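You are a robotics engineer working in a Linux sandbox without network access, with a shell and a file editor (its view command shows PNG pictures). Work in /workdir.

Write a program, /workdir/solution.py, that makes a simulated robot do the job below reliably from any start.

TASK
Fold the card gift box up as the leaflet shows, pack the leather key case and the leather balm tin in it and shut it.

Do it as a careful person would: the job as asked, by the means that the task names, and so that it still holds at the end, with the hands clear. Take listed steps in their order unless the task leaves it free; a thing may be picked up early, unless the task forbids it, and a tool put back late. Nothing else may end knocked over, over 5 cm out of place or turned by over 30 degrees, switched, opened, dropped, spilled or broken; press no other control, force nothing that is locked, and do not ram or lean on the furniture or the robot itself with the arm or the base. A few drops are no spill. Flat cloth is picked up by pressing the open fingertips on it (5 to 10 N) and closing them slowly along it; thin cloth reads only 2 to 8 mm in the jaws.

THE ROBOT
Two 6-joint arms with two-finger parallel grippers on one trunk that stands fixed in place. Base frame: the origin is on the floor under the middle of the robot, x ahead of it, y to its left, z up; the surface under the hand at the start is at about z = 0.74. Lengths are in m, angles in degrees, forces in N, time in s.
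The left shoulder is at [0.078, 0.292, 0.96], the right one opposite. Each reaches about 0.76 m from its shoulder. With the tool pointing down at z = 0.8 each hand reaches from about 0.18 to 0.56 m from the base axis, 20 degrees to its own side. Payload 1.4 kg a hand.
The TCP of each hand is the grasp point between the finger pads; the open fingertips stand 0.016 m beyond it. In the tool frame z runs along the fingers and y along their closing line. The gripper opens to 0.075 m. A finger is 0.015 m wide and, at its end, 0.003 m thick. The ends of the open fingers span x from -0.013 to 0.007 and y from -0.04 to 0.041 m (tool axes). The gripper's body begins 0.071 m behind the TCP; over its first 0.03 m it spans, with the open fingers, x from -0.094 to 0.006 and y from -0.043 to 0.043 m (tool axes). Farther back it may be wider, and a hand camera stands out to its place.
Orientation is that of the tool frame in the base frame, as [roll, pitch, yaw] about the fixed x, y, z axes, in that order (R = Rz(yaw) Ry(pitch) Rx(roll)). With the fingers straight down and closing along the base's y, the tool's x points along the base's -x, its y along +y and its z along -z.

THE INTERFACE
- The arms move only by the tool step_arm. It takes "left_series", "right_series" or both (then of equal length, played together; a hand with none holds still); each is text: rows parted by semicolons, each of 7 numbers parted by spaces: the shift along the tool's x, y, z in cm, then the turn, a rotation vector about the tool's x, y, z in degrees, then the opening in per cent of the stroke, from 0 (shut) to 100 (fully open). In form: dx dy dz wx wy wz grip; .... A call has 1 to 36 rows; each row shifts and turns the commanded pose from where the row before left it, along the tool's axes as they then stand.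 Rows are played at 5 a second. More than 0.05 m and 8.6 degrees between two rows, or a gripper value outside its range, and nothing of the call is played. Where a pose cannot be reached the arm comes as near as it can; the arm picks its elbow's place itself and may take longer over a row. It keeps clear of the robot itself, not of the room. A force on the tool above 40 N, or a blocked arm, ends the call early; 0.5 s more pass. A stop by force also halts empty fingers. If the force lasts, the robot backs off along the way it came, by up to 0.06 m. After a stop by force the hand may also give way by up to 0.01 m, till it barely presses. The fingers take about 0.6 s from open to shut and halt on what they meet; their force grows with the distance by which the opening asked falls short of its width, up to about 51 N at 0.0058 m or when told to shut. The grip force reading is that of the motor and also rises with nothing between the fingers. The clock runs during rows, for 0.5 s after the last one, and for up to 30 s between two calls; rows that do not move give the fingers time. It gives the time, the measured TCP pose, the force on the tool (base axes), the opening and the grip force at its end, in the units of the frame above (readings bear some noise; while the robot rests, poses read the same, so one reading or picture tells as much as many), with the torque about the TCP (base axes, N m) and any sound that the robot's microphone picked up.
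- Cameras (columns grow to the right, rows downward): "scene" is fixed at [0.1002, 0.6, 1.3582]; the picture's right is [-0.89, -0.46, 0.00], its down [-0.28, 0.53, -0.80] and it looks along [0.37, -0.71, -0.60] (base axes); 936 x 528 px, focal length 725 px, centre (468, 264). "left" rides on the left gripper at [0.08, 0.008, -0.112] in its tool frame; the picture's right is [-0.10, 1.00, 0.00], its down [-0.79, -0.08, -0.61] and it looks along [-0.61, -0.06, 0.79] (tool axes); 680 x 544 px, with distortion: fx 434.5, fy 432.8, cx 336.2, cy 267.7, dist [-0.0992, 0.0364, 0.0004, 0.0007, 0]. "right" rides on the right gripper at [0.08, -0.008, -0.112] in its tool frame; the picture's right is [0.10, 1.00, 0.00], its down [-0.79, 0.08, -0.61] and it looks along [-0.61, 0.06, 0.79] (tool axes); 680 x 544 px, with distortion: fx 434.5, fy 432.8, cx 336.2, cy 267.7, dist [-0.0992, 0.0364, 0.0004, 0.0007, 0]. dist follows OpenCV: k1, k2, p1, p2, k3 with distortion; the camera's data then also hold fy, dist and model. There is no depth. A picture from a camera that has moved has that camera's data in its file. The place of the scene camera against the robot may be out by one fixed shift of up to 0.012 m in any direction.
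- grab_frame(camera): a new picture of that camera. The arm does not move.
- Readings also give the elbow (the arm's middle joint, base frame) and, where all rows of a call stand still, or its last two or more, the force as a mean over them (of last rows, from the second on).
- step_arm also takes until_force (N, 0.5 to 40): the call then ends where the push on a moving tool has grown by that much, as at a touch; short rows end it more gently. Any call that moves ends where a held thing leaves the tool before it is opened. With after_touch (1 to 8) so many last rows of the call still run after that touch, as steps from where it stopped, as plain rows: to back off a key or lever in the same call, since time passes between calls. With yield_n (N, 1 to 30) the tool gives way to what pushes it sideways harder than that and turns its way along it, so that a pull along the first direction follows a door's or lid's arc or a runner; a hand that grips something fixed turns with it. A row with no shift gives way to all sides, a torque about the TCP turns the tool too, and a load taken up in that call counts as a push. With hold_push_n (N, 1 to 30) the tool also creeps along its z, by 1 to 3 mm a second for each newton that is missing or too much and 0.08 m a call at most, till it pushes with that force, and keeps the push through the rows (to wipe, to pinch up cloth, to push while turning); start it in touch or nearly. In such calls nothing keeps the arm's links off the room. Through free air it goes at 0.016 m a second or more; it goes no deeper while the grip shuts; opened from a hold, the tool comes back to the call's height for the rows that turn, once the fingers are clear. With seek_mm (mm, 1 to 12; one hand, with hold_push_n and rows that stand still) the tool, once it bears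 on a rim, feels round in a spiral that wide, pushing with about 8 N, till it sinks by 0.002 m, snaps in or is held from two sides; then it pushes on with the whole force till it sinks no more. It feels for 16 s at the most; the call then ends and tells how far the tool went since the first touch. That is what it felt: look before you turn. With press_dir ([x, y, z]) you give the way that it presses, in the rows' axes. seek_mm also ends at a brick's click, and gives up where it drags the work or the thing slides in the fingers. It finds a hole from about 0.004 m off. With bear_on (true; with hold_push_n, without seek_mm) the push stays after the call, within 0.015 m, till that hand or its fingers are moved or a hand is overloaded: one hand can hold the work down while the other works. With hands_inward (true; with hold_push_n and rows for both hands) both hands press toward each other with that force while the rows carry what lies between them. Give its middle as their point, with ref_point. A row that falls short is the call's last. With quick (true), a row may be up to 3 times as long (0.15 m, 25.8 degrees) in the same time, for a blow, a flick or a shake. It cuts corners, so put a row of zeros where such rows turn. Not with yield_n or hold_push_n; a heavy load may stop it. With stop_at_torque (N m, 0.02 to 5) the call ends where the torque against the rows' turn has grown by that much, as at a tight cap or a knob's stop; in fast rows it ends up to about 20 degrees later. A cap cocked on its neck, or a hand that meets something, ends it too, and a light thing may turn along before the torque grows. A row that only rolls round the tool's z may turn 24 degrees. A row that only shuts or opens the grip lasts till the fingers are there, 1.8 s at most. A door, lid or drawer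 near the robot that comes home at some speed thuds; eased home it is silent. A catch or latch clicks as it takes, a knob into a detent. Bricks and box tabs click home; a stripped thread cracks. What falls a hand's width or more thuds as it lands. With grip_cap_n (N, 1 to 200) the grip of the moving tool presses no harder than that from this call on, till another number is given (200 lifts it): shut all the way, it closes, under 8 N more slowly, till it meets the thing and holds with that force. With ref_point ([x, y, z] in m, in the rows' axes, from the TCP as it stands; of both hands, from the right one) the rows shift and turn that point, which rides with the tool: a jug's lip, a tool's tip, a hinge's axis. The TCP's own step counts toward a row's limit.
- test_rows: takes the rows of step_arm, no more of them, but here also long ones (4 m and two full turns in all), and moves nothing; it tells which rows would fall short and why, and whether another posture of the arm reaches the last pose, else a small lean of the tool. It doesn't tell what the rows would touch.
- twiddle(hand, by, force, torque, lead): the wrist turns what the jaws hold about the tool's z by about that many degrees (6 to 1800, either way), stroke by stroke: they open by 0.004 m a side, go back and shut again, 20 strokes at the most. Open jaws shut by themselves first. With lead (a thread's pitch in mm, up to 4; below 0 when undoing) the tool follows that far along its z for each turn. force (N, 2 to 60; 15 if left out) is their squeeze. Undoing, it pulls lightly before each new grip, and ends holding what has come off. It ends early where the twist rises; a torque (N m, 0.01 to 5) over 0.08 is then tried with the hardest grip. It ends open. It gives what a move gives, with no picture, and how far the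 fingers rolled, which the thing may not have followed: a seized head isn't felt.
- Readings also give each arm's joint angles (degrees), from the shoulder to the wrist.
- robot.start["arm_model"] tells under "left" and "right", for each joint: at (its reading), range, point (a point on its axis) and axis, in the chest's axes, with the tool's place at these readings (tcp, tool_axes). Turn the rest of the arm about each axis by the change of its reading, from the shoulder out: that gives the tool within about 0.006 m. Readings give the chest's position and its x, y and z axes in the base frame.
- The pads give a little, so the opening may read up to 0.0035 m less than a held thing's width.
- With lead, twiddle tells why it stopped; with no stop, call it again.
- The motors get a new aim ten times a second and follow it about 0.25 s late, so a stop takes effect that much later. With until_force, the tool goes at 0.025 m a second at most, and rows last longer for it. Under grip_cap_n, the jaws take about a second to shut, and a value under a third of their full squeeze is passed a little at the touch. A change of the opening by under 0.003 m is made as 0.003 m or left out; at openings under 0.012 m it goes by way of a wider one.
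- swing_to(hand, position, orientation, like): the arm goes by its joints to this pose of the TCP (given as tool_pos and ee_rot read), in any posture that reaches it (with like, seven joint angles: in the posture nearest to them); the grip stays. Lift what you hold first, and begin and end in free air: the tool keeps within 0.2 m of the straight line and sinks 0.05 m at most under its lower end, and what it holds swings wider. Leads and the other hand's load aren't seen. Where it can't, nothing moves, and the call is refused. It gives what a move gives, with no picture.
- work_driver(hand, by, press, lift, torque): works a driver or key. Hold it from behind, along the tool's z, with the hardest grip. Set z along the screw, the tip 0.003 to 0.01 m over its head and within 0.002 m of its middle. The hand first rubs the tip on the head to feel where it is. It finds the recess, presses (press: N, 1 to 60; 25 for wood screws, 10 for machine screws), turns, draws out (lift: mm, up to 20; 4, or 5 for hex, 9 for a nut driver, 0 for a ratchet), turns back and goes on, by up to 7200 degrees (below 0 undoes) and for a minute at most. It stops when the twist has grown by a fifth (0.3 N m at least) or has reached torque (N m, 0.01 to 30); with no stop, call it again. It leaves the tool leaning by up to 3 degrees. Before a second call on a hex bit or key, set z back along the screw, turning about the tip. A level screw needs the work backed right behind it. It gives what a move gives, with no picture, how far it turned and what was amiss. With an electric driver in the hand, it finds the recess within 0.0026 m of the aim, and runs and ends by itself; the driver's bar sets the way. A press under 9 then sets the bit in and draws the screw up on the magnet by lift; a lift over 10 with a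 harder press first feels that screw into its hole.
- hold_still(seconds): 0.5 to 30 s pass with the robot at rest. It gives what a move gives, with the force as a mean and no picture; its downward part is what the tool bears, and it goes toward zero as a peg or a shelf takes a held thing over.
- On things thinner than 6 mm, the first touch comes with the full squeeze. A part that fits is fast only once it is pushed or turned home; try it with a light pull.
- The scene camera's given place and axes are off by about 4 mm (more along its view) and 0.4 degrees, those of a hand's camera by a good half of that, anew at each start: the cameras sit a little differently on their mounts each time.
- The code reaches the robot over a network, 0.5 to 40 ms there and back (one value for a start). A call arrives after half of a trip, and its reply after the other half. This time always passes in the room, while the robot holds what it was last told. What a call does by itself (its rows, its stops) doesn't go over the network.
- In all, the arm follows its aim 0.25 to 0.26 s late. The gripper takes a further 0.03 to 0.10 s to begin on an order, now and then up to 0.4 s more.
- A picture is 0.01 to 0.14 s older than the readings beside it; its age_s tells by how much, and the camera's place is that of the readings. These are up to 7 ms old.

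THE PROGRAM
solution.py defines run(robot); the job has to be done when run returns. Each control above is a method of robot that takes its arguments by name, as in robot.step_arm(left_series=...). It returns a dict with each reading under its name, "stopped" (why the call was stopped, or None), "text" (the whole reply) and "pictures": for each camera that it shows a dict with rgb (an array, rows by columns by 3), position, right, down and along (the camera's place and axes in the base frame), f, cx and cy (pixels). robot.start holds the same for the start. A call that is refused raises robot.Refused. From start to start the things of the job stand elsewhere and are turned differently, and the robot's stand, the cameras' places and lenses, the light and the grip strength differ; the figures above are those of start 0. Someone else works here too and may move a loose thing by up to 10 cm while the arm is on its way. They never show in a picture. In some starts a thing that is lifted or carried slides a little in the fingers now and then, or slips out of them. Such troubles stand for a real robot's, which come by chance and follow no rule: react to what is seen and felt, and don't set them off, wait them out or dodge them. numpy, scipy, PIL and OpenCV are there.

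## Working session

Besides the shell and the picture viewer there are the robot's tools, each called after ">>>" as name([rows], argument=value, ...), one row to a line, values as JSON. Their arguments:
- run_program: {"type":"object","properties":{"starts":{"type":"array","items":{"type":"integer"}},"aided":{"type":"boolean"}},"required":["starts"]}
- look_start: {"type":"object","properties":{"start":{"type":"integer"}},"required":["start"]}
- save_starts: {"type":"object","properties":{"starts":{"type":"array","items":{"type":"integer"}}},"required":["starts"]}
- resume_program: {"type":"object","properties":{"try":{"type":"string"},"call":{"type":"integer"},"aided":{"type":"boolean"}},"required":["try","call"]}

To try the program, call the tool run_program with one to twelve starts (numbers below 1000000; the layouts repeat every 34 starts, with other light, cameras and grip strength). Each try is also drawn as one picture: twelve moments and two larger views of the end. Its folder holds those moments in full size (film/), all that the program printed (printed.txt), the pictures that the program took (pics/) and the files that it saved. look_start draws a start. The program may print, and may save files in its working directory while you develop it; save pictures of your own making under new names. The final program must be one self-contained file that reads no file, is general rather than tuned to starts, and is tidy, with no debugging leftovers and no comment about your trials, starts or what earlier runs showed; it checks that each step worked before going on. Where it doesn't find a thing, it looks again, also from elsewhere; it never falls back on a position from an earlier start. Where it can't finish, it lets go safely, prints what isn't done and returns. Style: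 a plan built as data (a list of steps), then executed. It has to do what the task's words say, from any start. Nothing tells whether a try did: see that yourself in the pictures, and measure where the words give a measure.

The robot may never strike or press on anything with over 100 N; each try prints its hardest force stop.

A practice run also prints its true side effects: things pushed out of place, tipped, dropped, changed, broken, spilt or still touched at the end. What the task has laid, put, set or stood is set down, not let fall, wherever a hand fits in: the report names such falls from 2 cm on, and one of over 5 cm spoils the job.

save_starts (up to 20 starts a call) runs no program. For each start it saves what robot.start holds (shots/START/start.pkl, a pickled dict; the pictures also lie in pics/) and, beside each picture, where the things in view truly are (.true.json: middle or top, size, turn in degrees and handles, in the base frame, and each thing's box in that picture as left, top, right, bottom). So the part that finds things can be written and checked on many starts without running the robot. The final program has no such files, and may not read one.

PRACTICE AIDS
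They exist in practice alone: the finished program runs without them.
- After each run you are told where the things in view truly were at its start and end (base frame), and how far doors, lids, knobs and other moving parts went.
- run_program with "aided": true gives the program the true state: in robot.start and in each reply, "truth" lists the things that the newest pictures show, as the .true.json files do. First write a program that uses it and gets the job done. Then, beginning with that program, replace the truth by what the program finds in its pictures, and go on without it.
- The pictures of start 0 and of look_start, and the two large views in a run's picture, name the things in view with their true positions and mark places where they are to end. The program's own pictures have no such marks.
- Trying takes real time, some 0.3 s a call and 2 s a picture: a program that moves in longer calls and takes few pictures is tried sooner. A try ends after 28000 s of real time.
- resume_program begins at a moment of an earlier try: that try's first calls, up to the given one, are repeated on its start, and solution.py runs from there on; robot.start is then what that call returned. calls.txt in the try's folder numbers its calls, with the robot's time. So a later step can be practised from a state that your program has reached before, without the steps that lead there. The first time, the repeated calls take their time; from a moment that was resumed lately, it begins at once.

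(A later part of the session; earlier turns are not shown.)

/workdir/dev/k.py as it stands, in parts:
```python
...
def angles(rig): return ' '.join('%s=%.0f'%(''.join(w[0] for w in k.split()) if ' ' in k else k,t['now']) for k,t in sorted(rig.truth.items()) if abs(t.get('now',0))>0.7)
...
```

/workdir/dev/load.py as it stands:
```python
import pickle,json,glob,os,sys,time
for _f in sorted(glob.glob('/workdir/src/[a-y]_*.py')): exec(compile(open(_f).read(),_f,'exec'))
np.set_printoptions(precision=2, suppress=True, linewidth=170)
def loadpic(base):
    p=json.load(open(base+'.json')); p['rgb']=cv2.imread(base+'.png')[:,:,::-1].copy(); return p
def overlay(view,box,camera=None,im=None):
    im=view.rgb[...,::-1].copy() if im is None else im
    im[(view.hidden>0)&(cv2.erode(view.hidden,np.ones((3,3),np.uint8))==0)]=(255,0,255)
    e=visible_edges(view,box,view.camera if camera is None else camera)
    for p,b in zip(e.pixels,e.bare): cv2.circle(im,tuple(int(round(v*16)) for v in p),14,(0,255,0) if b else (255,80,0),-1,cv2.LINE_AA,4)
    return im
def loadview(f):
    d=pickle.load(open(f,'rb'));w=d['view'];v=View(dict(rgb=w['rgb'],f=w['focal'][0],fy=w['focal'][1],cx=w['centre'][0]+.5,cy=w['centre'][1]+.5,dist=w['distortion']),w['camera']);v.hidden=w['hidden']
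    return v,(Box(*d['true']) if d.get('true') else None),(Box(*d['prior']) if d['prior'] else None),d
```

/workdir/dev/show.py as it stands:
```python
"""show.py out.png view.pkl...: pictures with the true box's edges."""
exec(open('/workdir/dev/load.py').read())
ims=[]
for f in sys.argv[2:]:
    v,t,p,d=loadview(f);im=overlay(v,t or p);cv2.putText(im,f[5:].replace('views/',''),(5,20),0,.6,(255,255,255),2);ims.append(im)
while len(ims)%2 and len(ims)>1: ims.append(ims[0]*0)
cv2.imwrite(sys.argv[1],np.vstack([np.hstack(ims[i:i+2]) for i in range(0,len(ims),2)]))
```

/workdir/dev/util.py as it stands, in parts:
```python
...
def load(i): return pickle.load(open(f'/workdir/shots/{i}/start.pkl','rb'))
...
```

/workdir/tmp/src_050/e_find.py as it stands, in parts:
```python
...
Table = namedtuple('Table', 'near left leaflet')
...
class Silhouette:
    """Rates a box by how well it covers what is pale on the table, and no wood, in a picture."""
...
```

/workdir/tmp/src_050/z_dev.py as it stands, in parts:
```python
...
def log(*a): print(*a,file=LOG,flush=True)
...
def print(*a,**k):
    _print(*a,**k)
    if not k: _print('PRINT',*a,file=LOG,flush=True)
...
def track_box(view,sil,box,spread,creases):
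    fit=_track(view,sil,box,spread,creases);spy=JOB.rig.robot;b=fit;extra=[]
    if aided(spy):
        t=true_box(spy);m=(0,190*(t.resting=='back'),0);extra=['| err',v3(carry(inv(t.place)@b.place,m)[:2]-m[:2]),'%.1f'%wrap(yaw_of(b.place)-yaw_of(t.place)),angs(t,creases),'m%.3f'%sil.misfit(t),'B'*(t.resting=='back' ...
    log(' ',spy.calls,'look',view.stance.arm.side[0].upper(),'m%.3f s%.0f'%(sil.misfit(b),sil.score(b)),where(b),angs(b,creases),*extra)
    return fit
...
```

```bash
cd /workdir; for s in 31 3 24 26; do python3 dev/brief.py 050_start$s "roll the front" "raise the back" | grep -v "chose\|pin:\|withdraw" | sed -n '1p;7,34p' | cut -c1-140; done
```

```text
== 050_start31
 203 roll_over:13 L[4 -53 20] a[-2 1 -6] F[2 -2 6] g33.0/2 | 405 -31 180 in=46 
 204 roll_over:19 L[3 -61 15] a[-1 -2 -8] F[2 -2 4] g15.2/27 | 406 -31 180 to=76 in=94 
 205 draw_down:6 L[3 -61 15] a[-1 -2 -8] F[1 -2 4] g14.9/25 | 406 -31 180 
PRINT Trying to roll the front wall over the ears: the inner wall is not between the fingers
 211 look L m0.000 s2386 405 -33 180 fr=77 | err [1 2] 0.0 fr=90 m0.000 
 213 look L m0.006 s1911 403 -30 180 fr=79 to=-0 in=53 | err [3 0] -0.5 fr=90 to=70 in=108 m0.005 
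 213 look L m0.004 s1957 405 -27 180 fr=90 to=100 in=87 | err [1 -3] -0.5 fr=90 to=70 in=108 m0.005 
STEP press its tabs home call 213 t=523 04:10:58
 214 lock_front:6 L[2 -66 67] a[-2 1 1] F[1 0 1] g0.0/42 | 406 -30 180 
 218 lock_front:8 L[0 -64 97] a[0 -2 -1] F[9 -7 -2] g0.0/42 | 406 -30 180 
 219 lock_front:6 L[-44 -65 66] a[-1 0 2] F[4 -3 0] g0.0/42 | 406 -30 180 
 223 lock_front:8 L[-44 -67 91] a[-1 2 4] F[6 -3 -2] g0.0/42 | 406 -30 180 
 224 lock_front:6 L[46 -66 67] a[-1 0 0] F[-1 0 2] g0.0/42 | 406 -30 180 
 225 lock_front:8 L[43 -64 97] a[2 -2 -2] F[-6 5 -2] g0.0/42 | 406 -30 180 
PRINT Trying to press its tabs home: the tabs have not clicked home
 230 look L m0.000 s2405 405 -27 180 | err [1 -4] 0.0 m0.000 
 231 lock_front:6 L[2 -66 65] a[-2 0 2] F[2 -1 1] g0.0/45 | 406 -30 180 
 235 lock_front:8 L[1 -65 95] a[0 -1 0] F[-7 4 -1] g0.0/45 | 406 -30 180 in=107 
 236 lock_front:6 L[-44 -68 65] a[0 2 3] F[-1 1 2] g0.0/45 | 406 -30 180 
 240 lock_front:8 L[-45 -66 95] a[0 0 1] F[13 -8 -2] g0.0/44 | 406 -30 180 
 241 lock_front:6 L[46 -68 67] a[0 2 0] F[0 0 1] g0.0/45 | 406 -30 180 
 245 lock_front:8 L[43 -65 97] a[3 -1 -1] F[2 0 -3] g0.0/45 | 406 -30 180 
PRINT Trying to press its tabs home: the tabs have not clicked home
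 250 look L m0.000 s2310 405 -27 180 | err [0 -4] -0.0 m0.000 
 251 lock_front:6 L[1 -67 66] a[-1 1 1] F[-1 1 2] g0.0/42 | 406 -30 180 
 253 lock_front:8 L[0 -65 99] a[0 -1 -3] F[0 -1 -1] g0.0/42 | 405 -30 180 
 254 lock_front:6 L[-45 -67 68] a[-1 1 -1] F[0 0 2] g0.0/42 | 405 -30 180 
 258 lock_front:8 L[-47 -66 93] a[2 0 3] F[9 -5 -2] g0.0/42 | 405 -30 180 
== 050_start3
 203 roll_over:13 L[1 -54 22] a[-1 2 -8] F[2 -2 5] g31.5/1 | 405 -29 180 fr=90 in=44 fe-=91 
 204 roll_over:19 L[1 -61 17] a[0 -1 -9] F[-2 0 4] g14.4/19 | 405 -29 180 to=74 in=97 fe+=90 
 205 draw_down:6 L[1 -61 17] a[0 -1 -9] F[0 -1 4] g13.2/24 | 405 -29 180 to=72 in=101 
PRINT Trying to roll the front wall over the ears: the inner wall is not between the fingers
 211 look L m0.000 s3414 407 -25 180 fr=81 | err [-1 -4] 0.0 fr=90 m0.000 
 213 look L m0.002 s3539 405 -26 180 fr=81 to=32 in=64 | err [1 -3] 0.0 fr=90 to=79 in=100 m0.002 
 213 look L m0.002 s3540 407 -26 180 fr=90 to=96 in=91 | err [-1 -3] -0.2 fr=90 to=79 in=100 m0.002 
STEP press its tabs home call 213 t=519 04:09:34
 214 lock_front:6 L[1 -65 68] a[-2 0 -1] F[1 -1 1] g0.0/42 | 406 -29 180 
 TEXT 217 heard: click, click
 217 lock_front:8 L[1 -64 98] a[-2 0 -2] F[3 -2 -2] g0.0/42 | 406 -29 180 to=88 in=91 
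== 050_start24
 232 roll_over:13 L[3 -54 18] a[0 1 -4] F[4 -7 6] g31.9/3 | 407 -30 180 in=49 
 STOP 233 stopped in row 22 (left hand): the held thing left the tool
 234 roll_over:19 L[3 -64 10] a[1 0 -3] F[-1 1 1] g11.7/0 | 407 -29 180 fr=90 to=70 in=109 
 235 draw_down:6 L[3 -64 10] a[1 0 -2] F[0 0 1] g8.8/29 | 407 -29 180 to=71 
 236 draw_down:9 L[7 -66 3] a[-4 1 5] F[0 0 26] g8.8/30 | 407 -29 180 to=76 in=104 
 237 draw_down:10 L[8 -67 0] a[-5 2 8] F[1 -1 7] g13.9/1 | 407 -29 180 to=80 in=100 
 238 draw_down:5 L[4 -63 28] a[-1 -1 0] F[1 -2 -2] g13.9/0 | 407 -29 180 
 TEXT 239 heard: click, click
 239 draw_down:6 L[4 -64 28] a[-1 0 0] F[1 -2 0] g9.0/30 | 407 -29 180 
 STOP 240 stopped in row 15 (left hand): the arm was blocked
 240 draw_down:9 L[4 -64 26] a[0 0 0] F[3 -3 35] g9.0/31 | 407 -29 180 
PRINT Trying to roll the front wall over the ears: the robot stopped early (stopped in row 15 (left hand): the arm was blocked)
 248 look L m0.000 s2352 405 -25 180 fr=81 | err [2 -4] -0.0 fr=90 m0.000 
 250 look L m0.000 s2331 406 -26 180 fr=81 to=37 in=68 | err [1 -3] -0.3 fr=90 to=80 in=99 m0.000 
 250 look L m0.000 s2340 406 -26 180 fr=89 to=97 in=90 | err [0 -4] -0.3 fr=90 to=80 in=99 m0.000 
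STEP press its tabs home call 250 t=596 04:12:44
 251 lock_front:6 L[1 -65 65] a[-1 -1 2] F[-1 2 1] g0.0/44 | 407 -29 180 
 255 lock_front:8 L[0 -66 95] a[0 0 0] F[6 -5 -3] g0.0/44 | 407 -29 180 
== 050_start26
 201 roll_over:13 L[2 -51 20] a[-1 2 -6] F[2 -3 6] g32.7/2 | 403 -28 180 fr=90 in=45 
 202 roll_over:19 L[2 -59 16] a[-1 0 -9] F[-2 1 3] g13.7/13 | 403 -28 180 to=72 in=100 fe+=90 fe-=90 
 203 draw_down:6 L[2 -62 16] a[-1 2 -9] F[0 -1 3] g8.7/25 | 403 -28 180 in=110 
 TEXT 204 heard: click, click
 204 draw_down:9 L[5 -66 8] a[-4 4 0] F[-1 2 28] g8.7/25 | 403 -28 180 to=80 in=100 
 205 draw_down:10 L[8 -66 1] a[-7 4 8] F[0 0 6] g14.1/1 | 403 -28 180 
 206 draw_down:13 L[6 -63 4] a[-5 2 4] F[-3 3 0] g8.7/25 | 403 -28 180 
 207 draw_down:14 L[4 -61 86] a[-3 0 -2] F[3 -2 -3] g29.6/0 | 403 -28 180 in=98 
 211 look L m0.011 s2721 403 -29 179 fr=80 | err [0 1] -0.2 fr=90 m0.011 
 211 look L m0.013 s2730 402 -28 179 fr=89 | err [1 0] -0.2 fr=90 m0.011 
STEP press its tabs home call 211 t=528 04:10:01
 212 lock_front:6 L[3 -60 69] a[-2 -2 -2] F[0 0 2] g0.0/36 | 403 -28 180 
 216 lock_front:8 L[1 -61 97] a[0 -1 -2] F[-5 4 -2] g0.0/36 | 403 -28 179 to=82 
```

```bash
cd /workdir; cat > tmp/w.py <<'E'
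import glob,re,sys
for d in sorted(glob.glob('runs/%s_*'%sys.argv[1])):
    L=open(d+'/log.txt').read().split('\n');out=[];last=None;pk=''
    for l in L:
        if 'prise:33' in l: last='P'
        elif 'overbend:7' in l: pk=' '.join(re.findall(r'(?:w[+-]|s[+-]|fl)=\d+',l.split('|')[-1]))
        elif 'overbend:12' in l: last='O'
        elif ' look ' in l and last:
            m=re.search(r'm\S+ s\d+ \S+ \S+ \S+ (.*)\| err \[.*\] \S+ (.*)m\S+',l)
            out.append('%s:%s/%s%s'%(last,m[1].strip(),m[2].strip().split('=')[-1],'(%s)'%pk.split('=')[-1] if last=='O' else ''));last=None
    print(d[9:],' '.join(out))
E
python3 tmp/w.py 050; python3 dev/brief.py 050_start0 "fold the near wing" | grep -v "prise\|chose" | tail -22
```

```text
start0 P:s-=14/13 O:s-=89/86(142) P:s+=14/13 O:s+=88/85(142) P:w+=-5/0 P:w+=3/16 P:w+=3/22 P:w+=13/28 O:w+=85/82(142) P:w-=11/18 O:w-=100/94(160) P:fl=16/16 O:fl=64/60(105)
start1 P:s-=15/14 O:s-=89/86(144) P:s+=15/14 O:s+=99/86(143) P:w+=14/18 O:w+=98/94(160) P:w-=9/16 P:w-=19/22 O:w-=91/87(150) P:fl=16/17 O:fl=61/60(105)
start10 P:s-=16/14 O:s-=89/86(143) P:s+=17/17 O:s+=87/84(140) P:w+=16/19 O:w+=101/95(161) P:w-=-5/0 P:w-=5/15 P:w-=16/23 O:w-=93/87(149) P:fl=15/16 O:fl=57/59(103)
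start2 P:s+=16/15 O:s+=89/86(143) P:s-=15/12 O:s-=87/86(142) P:w+=17/20 O:w+=100/93(158) P:w-=16/18 O:w-=102/95(161) P:fl=6/1 P:fl=18/17 O:fl=55/61(106)
start20 P:s-=14/13 O:s-=89/86(143) P:s+=15/14 O:s+=97/86(143) P:w+=14/16 O:w+=98/94(163) P:w-=8/16 P:w-=14/22 P:w-=13/40
start23 P:s+=15/14 O:s+=89/86(143) P:s-=14/12 O:s-=87/86(142) P:w+=16/16 O:w+=99/94(160) P:w-=16/16 O:w-=100/91(155) P:fl=16/15 O:fl=64/60(104)
start24 P:s-=9/7 P:s-=16/10 O:s-=89/86(142) P:s+=17/16 O:s+=89/86(143) P:w+=19/18 O:w+=101/94(159) P:w-=13/18 O:w-=97/93(159) P:fl=16/16 O:fl=57/60(105)
start26 P:s+=14/12 O:s+=89/86(142) P:s-=15/13 O:s-=88/86(143) P:w+=15/18 O:w+=101/92(155) P:w-=13/17 O:w-=97/94(161) P:fl=15/16 O:fl=56/60(104)
start27 P:s-=14/14 O:s-=89/86(142) P:s+=15/15 O:s+=88/86(142) P:w+=20/18 O:w+=97/93(158) P:w-=20/17 O:w-=99/96(164) P:fl=16/16 O:fl=56/60(105)
start3 P:s-=16/12 O:s-=88/86(142) P:s+=14/13 O:s+=88/86(143) P:w+=13/16 O:w+=97/92(157) P:w-=-1/0 P:w-=88/16 O:w-=94/96(164)
start31 P:s-=17/15 O:s-=90/86(142) P:s+=16/16 O:s+=100/86(143)
start9 P:s-=14/13 O:s-=89/87(143) P:s+=15/13 O:s+=88/86(142) P:w+=2/0 P:w+=16/17 O:w+=97/93(159) P:w-=15/16 O:w-=100/95(161) P:fl=17/16 O:fl=60/60(104)
== 050_start0
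STEP fold the near wing call 238 t=576 04:11:33
 240 look R m0.019 s3771 507 87 143B w+=-4 | err [0 -2] -0.6 w+=0 m0.022 B
 250 look R m0.021 s3711 506 88 142B w+=-5 | err [0 -3] -0.8 w+=0 m0.024 B
 264 look R m0.019 s3690 506 91 143B w+=3 | err [1 -4] -0.6 w+=16 m0.023 B
 278 look R m0.039 s2906 508 95 143B w+=3 | err [0 -7] -0.4 w+=22 m0.047 B
 278 look R m0.038 s2924 506 94 144B s+=91 s-=91 ba=41 w+=4 | err [0 -6] -0.2 s+=89 s-=89 ba=40 w+=22 m0.047 B
PRINT Trying to fold the near wing: the edge of the wing+ does not lift
 279 withdraw:10 L[433 -129 208] a[0 0 0] F[0 -2 1] g69.6/0 | 503 90 144B tilt40
 280 withdraw:10 R[62 203 152] a[-1 1 1] F[-1 -2 0] g74.2/0 | 503 90 144B tilt40
 283 look L m0.096 s3988 529 77 114 w+=69 | err [64 -30] -29.3 w+=22 m0.000 B
 283 look L m0.000 s4827 504 96 144B w+=48 | err [2 -7] 0.2 w+=22 m0.000 B
 286 look R m0.024 s3415 507 93 144B w+=8 | err [-1 -5] -0.2 w+=22 m0.027 B
 300 look R m0.020 s3525 508 96 145B w+=13 | err [-1 -7] 0.1 w+=28 m0.021 B
 301 stand_up:10 R[103 189 24] a[-1 0 2] F[0 -1 1] g68.8/0 | 503 91 144B tilt40
 303 stand_up:16 R[84 188 24] a[-1 -1 8] F[0 -2 -1] g2.2/51 | 504 90 145B be+=90 w+=89 tilt39
 304 overbend:7 R[62 189 6] a[-4 0 -2] F[6 3 13] g12.4/0 | 503 92 146B w+=142 tilt39
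 306 overbend:12 R[78 187 59] a[1 2 -1] F[0 0 -1] g44.8/0 | 506 90 145B w+=82 tilt39
 308 look R m0.027 s2761 511 96 144B w+=85 | err [0 -8] -0.3 w+=82 m0.030 B
 308 look R m0.027 s2792 508 94 145B s+=91 s-=91 ba=39 w+=85 | err [0 -5] 0.1 s+=89 s-=89 ba=39 w+=82 m0.030 B
```

```bash
cd /workdir; grep -h -A1 "stand_up:16" runs/050_*/log.txt | grep "B" | grep -v "^--" | sed -E 's/ +/ /g; s/\| [0-9]+ -?[0-9]+ [0-9]+B//; s/tilt[0-9]+//; s/(stand_up:16|overbend:7)//' | paste - - | grep "w[+-]=" | cut -c1-170; for s in 0 10 3 9; do grep -A12 "STEP fold the [nf].* wing" runs/050_start$s/log.txt | grep -B2 -A2 "prise:33" | cut -c1-110 | head -8; done
```

```text
 303  R[84 188 24] a[-1 -1 8] F[0 -2 -1] g2.2/51  be+=90 w+=89 	 304  R[62 189 6] a[-4 0 -2] F[6 3 13] g12.4/0  w+=142 
 331  R[-83 193 30] a[0 3 1] F[-1 -2 2] g2.0/51  ba=38 w-=89 	 332  R[-52 194 6] a[0 2 1] F[0 1 14] g8.3/0  w-=160 
 250  R[85 195 32] a[3 3 0] F[1 2 1] g2.3/21  be+=90 w+=88 be-=88 	 251  R[54 197 5] a[2 0 3] F[4 1 12] g8.4/6  w+=160 
 288  R[-82 194 27] a[0 0 2] F[0 0 1] g1.9/58  w-=90 	 289  R[-56 194 6] a[3 0 -1] F[-1 2 14] g10.6/0  w-=150 
 272  R[85 195 30] a[-1 2 1] F[1 2 1] g2.5/22  w+=89 	 273  R[54 198 2] a[-1 -1 5] F[5 2 12] g8.4/1  w+=161 
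 320  R[-80 194 24] a[4 0 6] F[-4 -4 0] g2.1/58  w-=90 	 321  R[-53 194 6] a[2 0 -1] F[-1 3 14] g11.8/0  w-=149 
 285  R[84 194 31] a[1 -1 0] F[1 2 1] g2.0/52  w+=89 	 286  R[55 196 5] a[-2 -4 3] F[1 -3 11] g8.6/0  w+=158 
 311  R[-82 194 30] a[0 -2 1] F[0 0 2] g2.0/52  be+=89 be-=86 w-=90 	 312  R[-49 192 5] a[-1 -1 2] F[-1 1 13] g8.6/0  w-=161 
 252  R[86 193 35] a[2 2 -3] F[1 -3 3] g2.2/31  ba=40 w+=88 	 253  R[51 195 5] a[1 -2 5] F[1 -2 10] g7.8/4  w+=163 
 292  R[-103 192 10] a[-1 1 0] F[0 0 2] g36.5/0  ba=38 	 260  R[84 198 33] a[0 0 -2] F[0 -1 2] g2.0/54  w+=89 
 261  R[54 200 4] a[-1 -2 4] F[4 0 12] g8.5/4  w+=160 	 287  R[-83 195 31] a[-3 2 0] F[1 3 1] g2.0/54  be+=88 w-=89 
 288  R[-56 195 7] a[2 1 1] F[0 1 13] g9.7/0  w-=155 	 313  L[1 245 35] a[3 3 -4] F[-2 1 3] g2.0/54  fl=88 
 314  L[0 233 34] a[3 6 0] F[-4 1 4] g2.0/54  fl=104 	 291  R[87 193 32] a[0 1 -1] F[1 0 1] g2.4/15  w+=88 
 292  R[56 196 6] a[-2 -1 2] F[5 3 12] g8.4/4  w+=159 	 317  R[-80 193 31] a[4 3 1] F[-1 0 1] g2.2/24  be+=89 be-=87 w-=90 
 318  R[-49 192 6] a[3 3 1] F[-1 2 12] g8.8/0  w-=159 	 342  L[28 242 32] a[0 1 -1] F[0 0 2] g2.0/57  fl=89 
 343  L[28 233 30] a[0 2 1] F[-6 1 4] g2.0/57  fl=105 	 255  R[85 195 33] a[1 1 -1] F[0 1 1] g2.3/24  w+=88 
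 256  R[59 199 5] a[-6 -3 3] F[1 -2 10] g7.6/2  w+=155 	 280  R[-82 194 32] a[-1 1 -1] F[-1 -2 1] g1.9/53  be+=90 w-=90 
 281  R[-50 194 5] a[-1 1 3] F[-1 1 11] g8.0/5  w-=161 	 308  L[1 244 33] a[2 3 -2] F[-1 0 2] g1.9/53  fl=88 
 279  R[83 197 30] a[-4 5 -2] F[3 4 3] g1.9/53  w+=90 	 280  R[56 199 5] a[-4 -1 2] F[6 3 13] g8.4/1  w+=158 
 302  R[-82 197 32] a[1 3 1] F[0 1 1] g2.4/20  be+=89 w-=88 	 303  R[-46 199 4] a[-3 1 3] F[0 1 12] g7.9/0  w-=164 
 254  R[83 193 32] a[2 2 0] F[1 4 1] g2.1/55  be+=88 w+=90 	 255  R[55 195 5] a[0 -1 3] F[4 1 11] g8.7/0  ba=39 w+=157 
 288  R[-110 213 16] a[-4 -5 12] F[0 0 -3] g0.0/41  	 307  R[-98 196 34] a[13 5 -14] F[-1 2 9] g4.2/56  li=0 w-=63 
 308  R[-47 199 5] a[5 2 -3] F[-3 3 13] g7.5/7  w-=164 	 276  R[85 194 34] a[1 1 -3] F[1 1 2] g2.0/50  w+=89 
 277  R[55 198 5] a[-3 -3 4] F[3 0 11] g8.2/3  w+=159 	 304  R[-81 194 32] a[-1 0 -1] F[2 4 2] g2.0/51  w-=90 
 305  R[-49 194 5] a[0 0 3] F[-1 3 14] g8.2/0  w-=161 	 330  L[1 242 34] a[0 2 -3] F[2 0 3] g2.0/51  fl=88 
  246 prise:16 R[98 196 1] a[-3 -4 0] F[3 0 28] g61.4/8 | 503 87 143B  tilt41
  247 prise:24 R[72 195 4] a[20 -3 9] F[1 1 24] g8.6/0 | 503 87 143B  tilt41
  248 prise:33 R[84 191 44] a[6 1 -1] F[-2 -3 -2] g15.1/0 | 503 87 143B  tilt41
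  250 look R m0.021 s3711 506 88 142B w+=-5 | err [0 -3] -0.8 w+=0 m0.024 B
   chose grip:1 R (180, 10, 0) room 42
--
  320 prise:24 R[-86 199 9] a[-4 -6 4] F[-2 0 25] g55.2/9 | 507 90 145B w-=43 tilt39
  321 prise:32 R[-96 195 -1] a[-1 -2 2] F[1 2 26] g68.2/0 | 507 90 145B w-=18 tilt39
  263 prise:24 R[91 195 8] a[5 -2 4] F[4 1 24] g53.0/10 | 531 88 143B w+=46 tilt41
  264 prise:32 R[101 195 -2] a[1 -2 3] F[4 0 23] g66.9/0 | 531 88 143B w+=19 tilt41
  265 prise:33 R[103 194 32] a[-1 -1 -1] F[1 0 -2] g73.0/0 | 531 88 143B  tilt41
--
STEP fold the far wing call 277 t=660 04:15:25
--
  285 prise:16 R[-92 196 -4] a[-1 -2 6] F[-3 -2 23] g58.9/15 | 538 87 142B be-=89 tilt39
  286 prise:24 R[-73 195 2] a[-17 -2 11] F[1 -1 23] g19.9/0 | 538 87 142B  tilt39
  267 prise:16 R[-121 251 -1] a[5 -2 3] F[0 0 23] g63.3/10 | 504 91 144B  tilt39
  268 prise:24 R[-97 255 1] a[-14 -6 12] F[0 -1 22] g15.6/0 | 504 91 144B  tilt39
  269 prise:33 R[-110 245 45] a[-1 4 -1] F[0 2 -2] g21.3/0 | 504 91 144B  tilt39
  271 look R m0.000 s5038 507 86 142B w-=-1 | err [0 2] -1.7 w-=0 m0.000 B
   chose grip:1 R (0, 10, 0) room 42
  256 prise:16 R[100 199 -1] a[-3 -5 2] F[3 -2 26] g62.0/10 | 500 83 143B  tilt41
  257 prise:24 R[76 196 4] a[16 -2 9] F[0 0 23] g14.8/0 | 500 83 143B  tilt41
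  258 prise:33 R[88 193 43] a[4 0 0] F[0 0 -2] g20.7/0 | 500 83 143B  tilt41
  260 look R m0.000 s5474 500 85 143B w+=2 | err [0 -2] 0.1 w+=0 m0.000 B
   chose grip:1 R (180, 10, 0) room 42
--
  296 prise:24 R[-87 198 6] a[-5 -5 6] F[-3 -2 23] g51.9/9 | 508 82 143B w-=40 tilt39
  297 prise:32 R[-96 196 -3] a[-2 -3 4] F[-2 1 25] g64.7/0 | 508 82 143B w-=16 tilt39
```

```bash
cd /workdir; cat > tmp/w2.py <<'E'
exec(open('dev/load.py').read())
import re
for d in sorted(glob.glob('runs/050_*')):
    L=open(d+'/log.txt').read().split('\n');out=[];last=None
    for l in L:
        if 'prise:33' in l: last='P'
        elif 'overbend:12' in l: last='O'
        elif ' look ' in l and last:
            m=re.search(r'(w[+-]|fl)=',l)
            if m:
                name={'w+':'wing+','w-':'wing-','fl':'flap'}[m[1]]
                v,t,p,D=loadview(d+'/views/%03d.pkl'%int(l.split()[0]));sil=Silhouette(v,Table(*D['table']),D['things'])
                b=track_box(v,sil,p,(10,3),{name:6. if last=='P' else 12.})
                out.append('%s:%s %.0f/%.0f'%(last,m[1],b.angles[name],t.angles[name]))
            last=None
    print(d[9:],' '.join(out),flush=True)
E
OMP_NUM_THREADS=1 python3 tmp/w2.py; python3 dev/show.py tmp/v.png runs/050_start0/views/264.pkl runs/050_start20/views/288.pkl runs/050_start2/views/288.pkl runs/050_start9/views/279.pkl 2>&1 | tail -3; ls runs/050_start2/views | tr '\n' ' '
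```

```text
start0 P:w+ -5/0 P:w+ 3/16 P:w+ 15/22 P:w+ 13/28 O:w+ 85/82 P:w- 16/18 O:w- 96/94 P:fl 16/16 O:fl 63/60
start1 P:w+ 17/18 O:w+ 98/94 P:w- 9/16 P:w- 21/22 O:w- 91/87 P:fl 17/17 O:fl 61/60
start10 P:w+ 16/19 O:w+ 101/95 P:w- -5/0 P:w- 5/15 P:w- 16/23 O:w- 92/87 P:fl 18/16 O:fl 59/59
start2 P:w+ 18/20 O:w+ 100/93 P:w- 17/18 O:w- 101/95 P:fl 3/1 P:fl 18/17 O:fl 56/61
start20 P:w+ 14/16 O:w+ 98/94 P:w- 8/16 P:w- 19/22 P:w- 14/40
start23 P:w+ 14/16 O:w+ 99/94 P:w- 17/16 O:w- 100/91 P:fl 16/15 O:fl 60/60
start24 P:w+ 19/18 O:w+ 101/94 P:w- 13/18 O:w- 96/93 P:fl 16/16 O:fl 57/60
start26 P:w+ 17/18 O:w+ 95/92 P:w- 13/17 O:w- 96/94 P:fl 15/16 O:fl 56/60
start27 P:w+ 20/18 O:w+ 97/93 P:w- 20/17 O:w- 99/96 P:fl 16/16 O:fl 55/60
start3 P:w+ 20/16 O:w+ 101/92 P:w- -2/0 P:w- 25/16 O:w- 94/96
start31 
start9 P:w+ 3/0 P:w+ 16/17 O:w+ 97/93 P:w- 16/16 O:w- 99/95 P:fl 17/16 O:fl 60/60
            ~~~~~~~~^^^
  File "<string>", line 13, in loadview
FileNotFoundError: [Errno 2] No such file or directory: 'runs/050_start2/views/288.pkl'
002.pkl 003.pkl 005.pkl 006.pkl 008.pkl 009.pkl 012.pkl 014.pkl 016.pkl 018.pkl 020.pkl 022.pkl 024.pkl 026.pkl 030.pkl 032.pkl 034.pkl 036.pkl 038.pkl 040.pkl 042.pkl 044.pkl 046.pkl 056.pkl 058.pkl 067.pkl 070.pkl 083.pkl 086.pkl 099.pkl 102.pkl 115.pkl 125.pkl 132.pkl 144.pkl 153.pkl 159.pkl 183.pkl 189.pkl 210.pkl 212.pkl 225.pkl 243.pkl 250.pkl 266.pkl 268.pkl 281.pkl 290.pkl 292.pkl 306.pkl 316.pkl 319.pkl 329.pkl 343.pkl 350.pkl 352.pkl 359.pkl 361.pkl 373.pkl 375.pkl 388.pkl 390.pkl 412.pkl 417.pkl 419.pkl 435.pkl 437.pkl 439.pkl 444.pkl 446.pkl 
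```

```bash
cd /workdir; python3 dev/show.py tmp/v.png runs/050_start0/views/264.pkl runs/050_start20/views/288.pkl runs/050_start2/views/281.pkl runs/050_start9/views/260.pkl 2>&1 | tail -3; cat dev/show.py
```

```text
"""show.py out.png view.pkl...: pictures with the true box's edges."""
exec(open('/workdir/dev/load.py').read())
ims=[]
for f in sys.argv[2:]:
    v,t,p,d=loadview(f);im=overlay(v,t or p);cv2.putText(im,f[5:].replace('views/',''),(5,20),0,.6,(255,255,255),2);ims.append(im)
while len(ims)%2 and len(ims)>1: ims.append(ims[0]*0)
cv2.imwrite(sys.argv[1],np.vstack([np.hstack(ims[i:i+2]) for i in range(0,len(ims),2)]))
```

View /workdir/tmp/v.png

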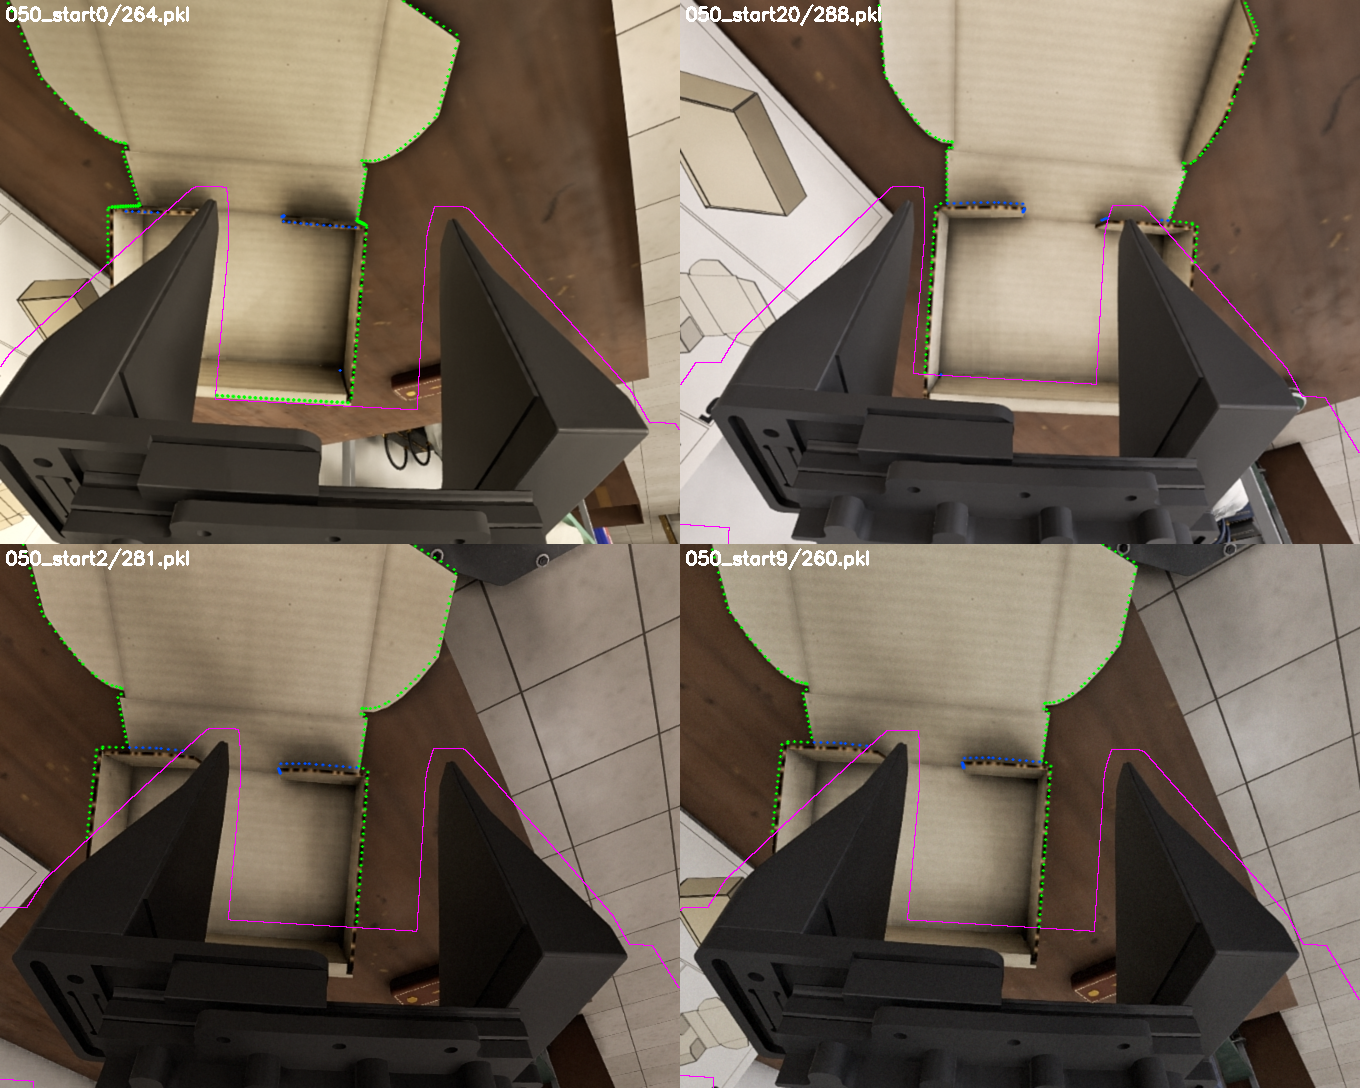

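```bash
cd /workdir; grep -n -B3 -A2 "out of reach" runs/050_start3/log.txt | cut -c1-230 | head -50
```

```text
241-  328 look L m0.073 s4256 427 83 157B s+=92 s-=81 w+=78 w-=70 fl=-0 | err [10 11] 13.4 s+=89 s-=89 w+=92 w-=96 fl=1 m0.004 
242-   chose grip:1 L (0, 10, 25) room 17
243-  329 prise:10 L[-18 265 7] a[-1 1 0] F[3 -2 0] g68.7/0 | 437 84 146B  tilt37
244:   TEXT 332 left hand out of reach, approached as far as the arm can: row 5 (row 5: the arm would meet the robot's body; short by 0.012 m and 2.0 degrees)
245-  332 prise:13 L[-17 267 -2] a[0 1 0] F[5 -2 24] g68.7/0 | 437 84 146B  tilt38
246:PRINT Trying to fold the flap: the robot stopped early (out of reach)
247:   TEXT 333 left hand out of reach, approached as far as the arm can: row 6 (row 6: the arm would meet the robot's body; short by 0.035 m and 1.0 degrees)
248-  333 withdraw:10 L[-17 269 -2] a[0 1 0] F[1 0 23] g74.4/0 | 437 85 146B  tilt38
249:PRINT While letting go: the robot stopped early (out of reach)
250-  334 withdraw:10 R[-129 555 211] a[0 0 0] F[2 -1 -1] g75.0/0 | 437 85 146B  tilt38
251:   TEXT 336 left hand out of reach, approached as far as the arm can: row 1 (row 1: the arm would meet the robot's body; short by 0.027 m and 0.0 degrees)
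252:PRINT Trying to fold the flap: the robot stopped early (out of reach)
253:   TEXT 337 left hand out of reach, approached as far as the arm can: row 6 (row 6: the arm would meet the robot's body; short by 0.034 m and 1.0 degrees)
254-  337 withdraw:10 L[-17 269 -2] a[0 1 0] F[1 0 23] g74.4/0 | 437 85 146B  tilt38
255:PRINT While letting go: the robot stopped early (out of reach)
256-  338 withdraw:10 R[-130 555 211] a[1 1 0] F[1 0 0] g75.0/0 | 437 85 146B  tilt38
257-GAVE UP fold the flap
```

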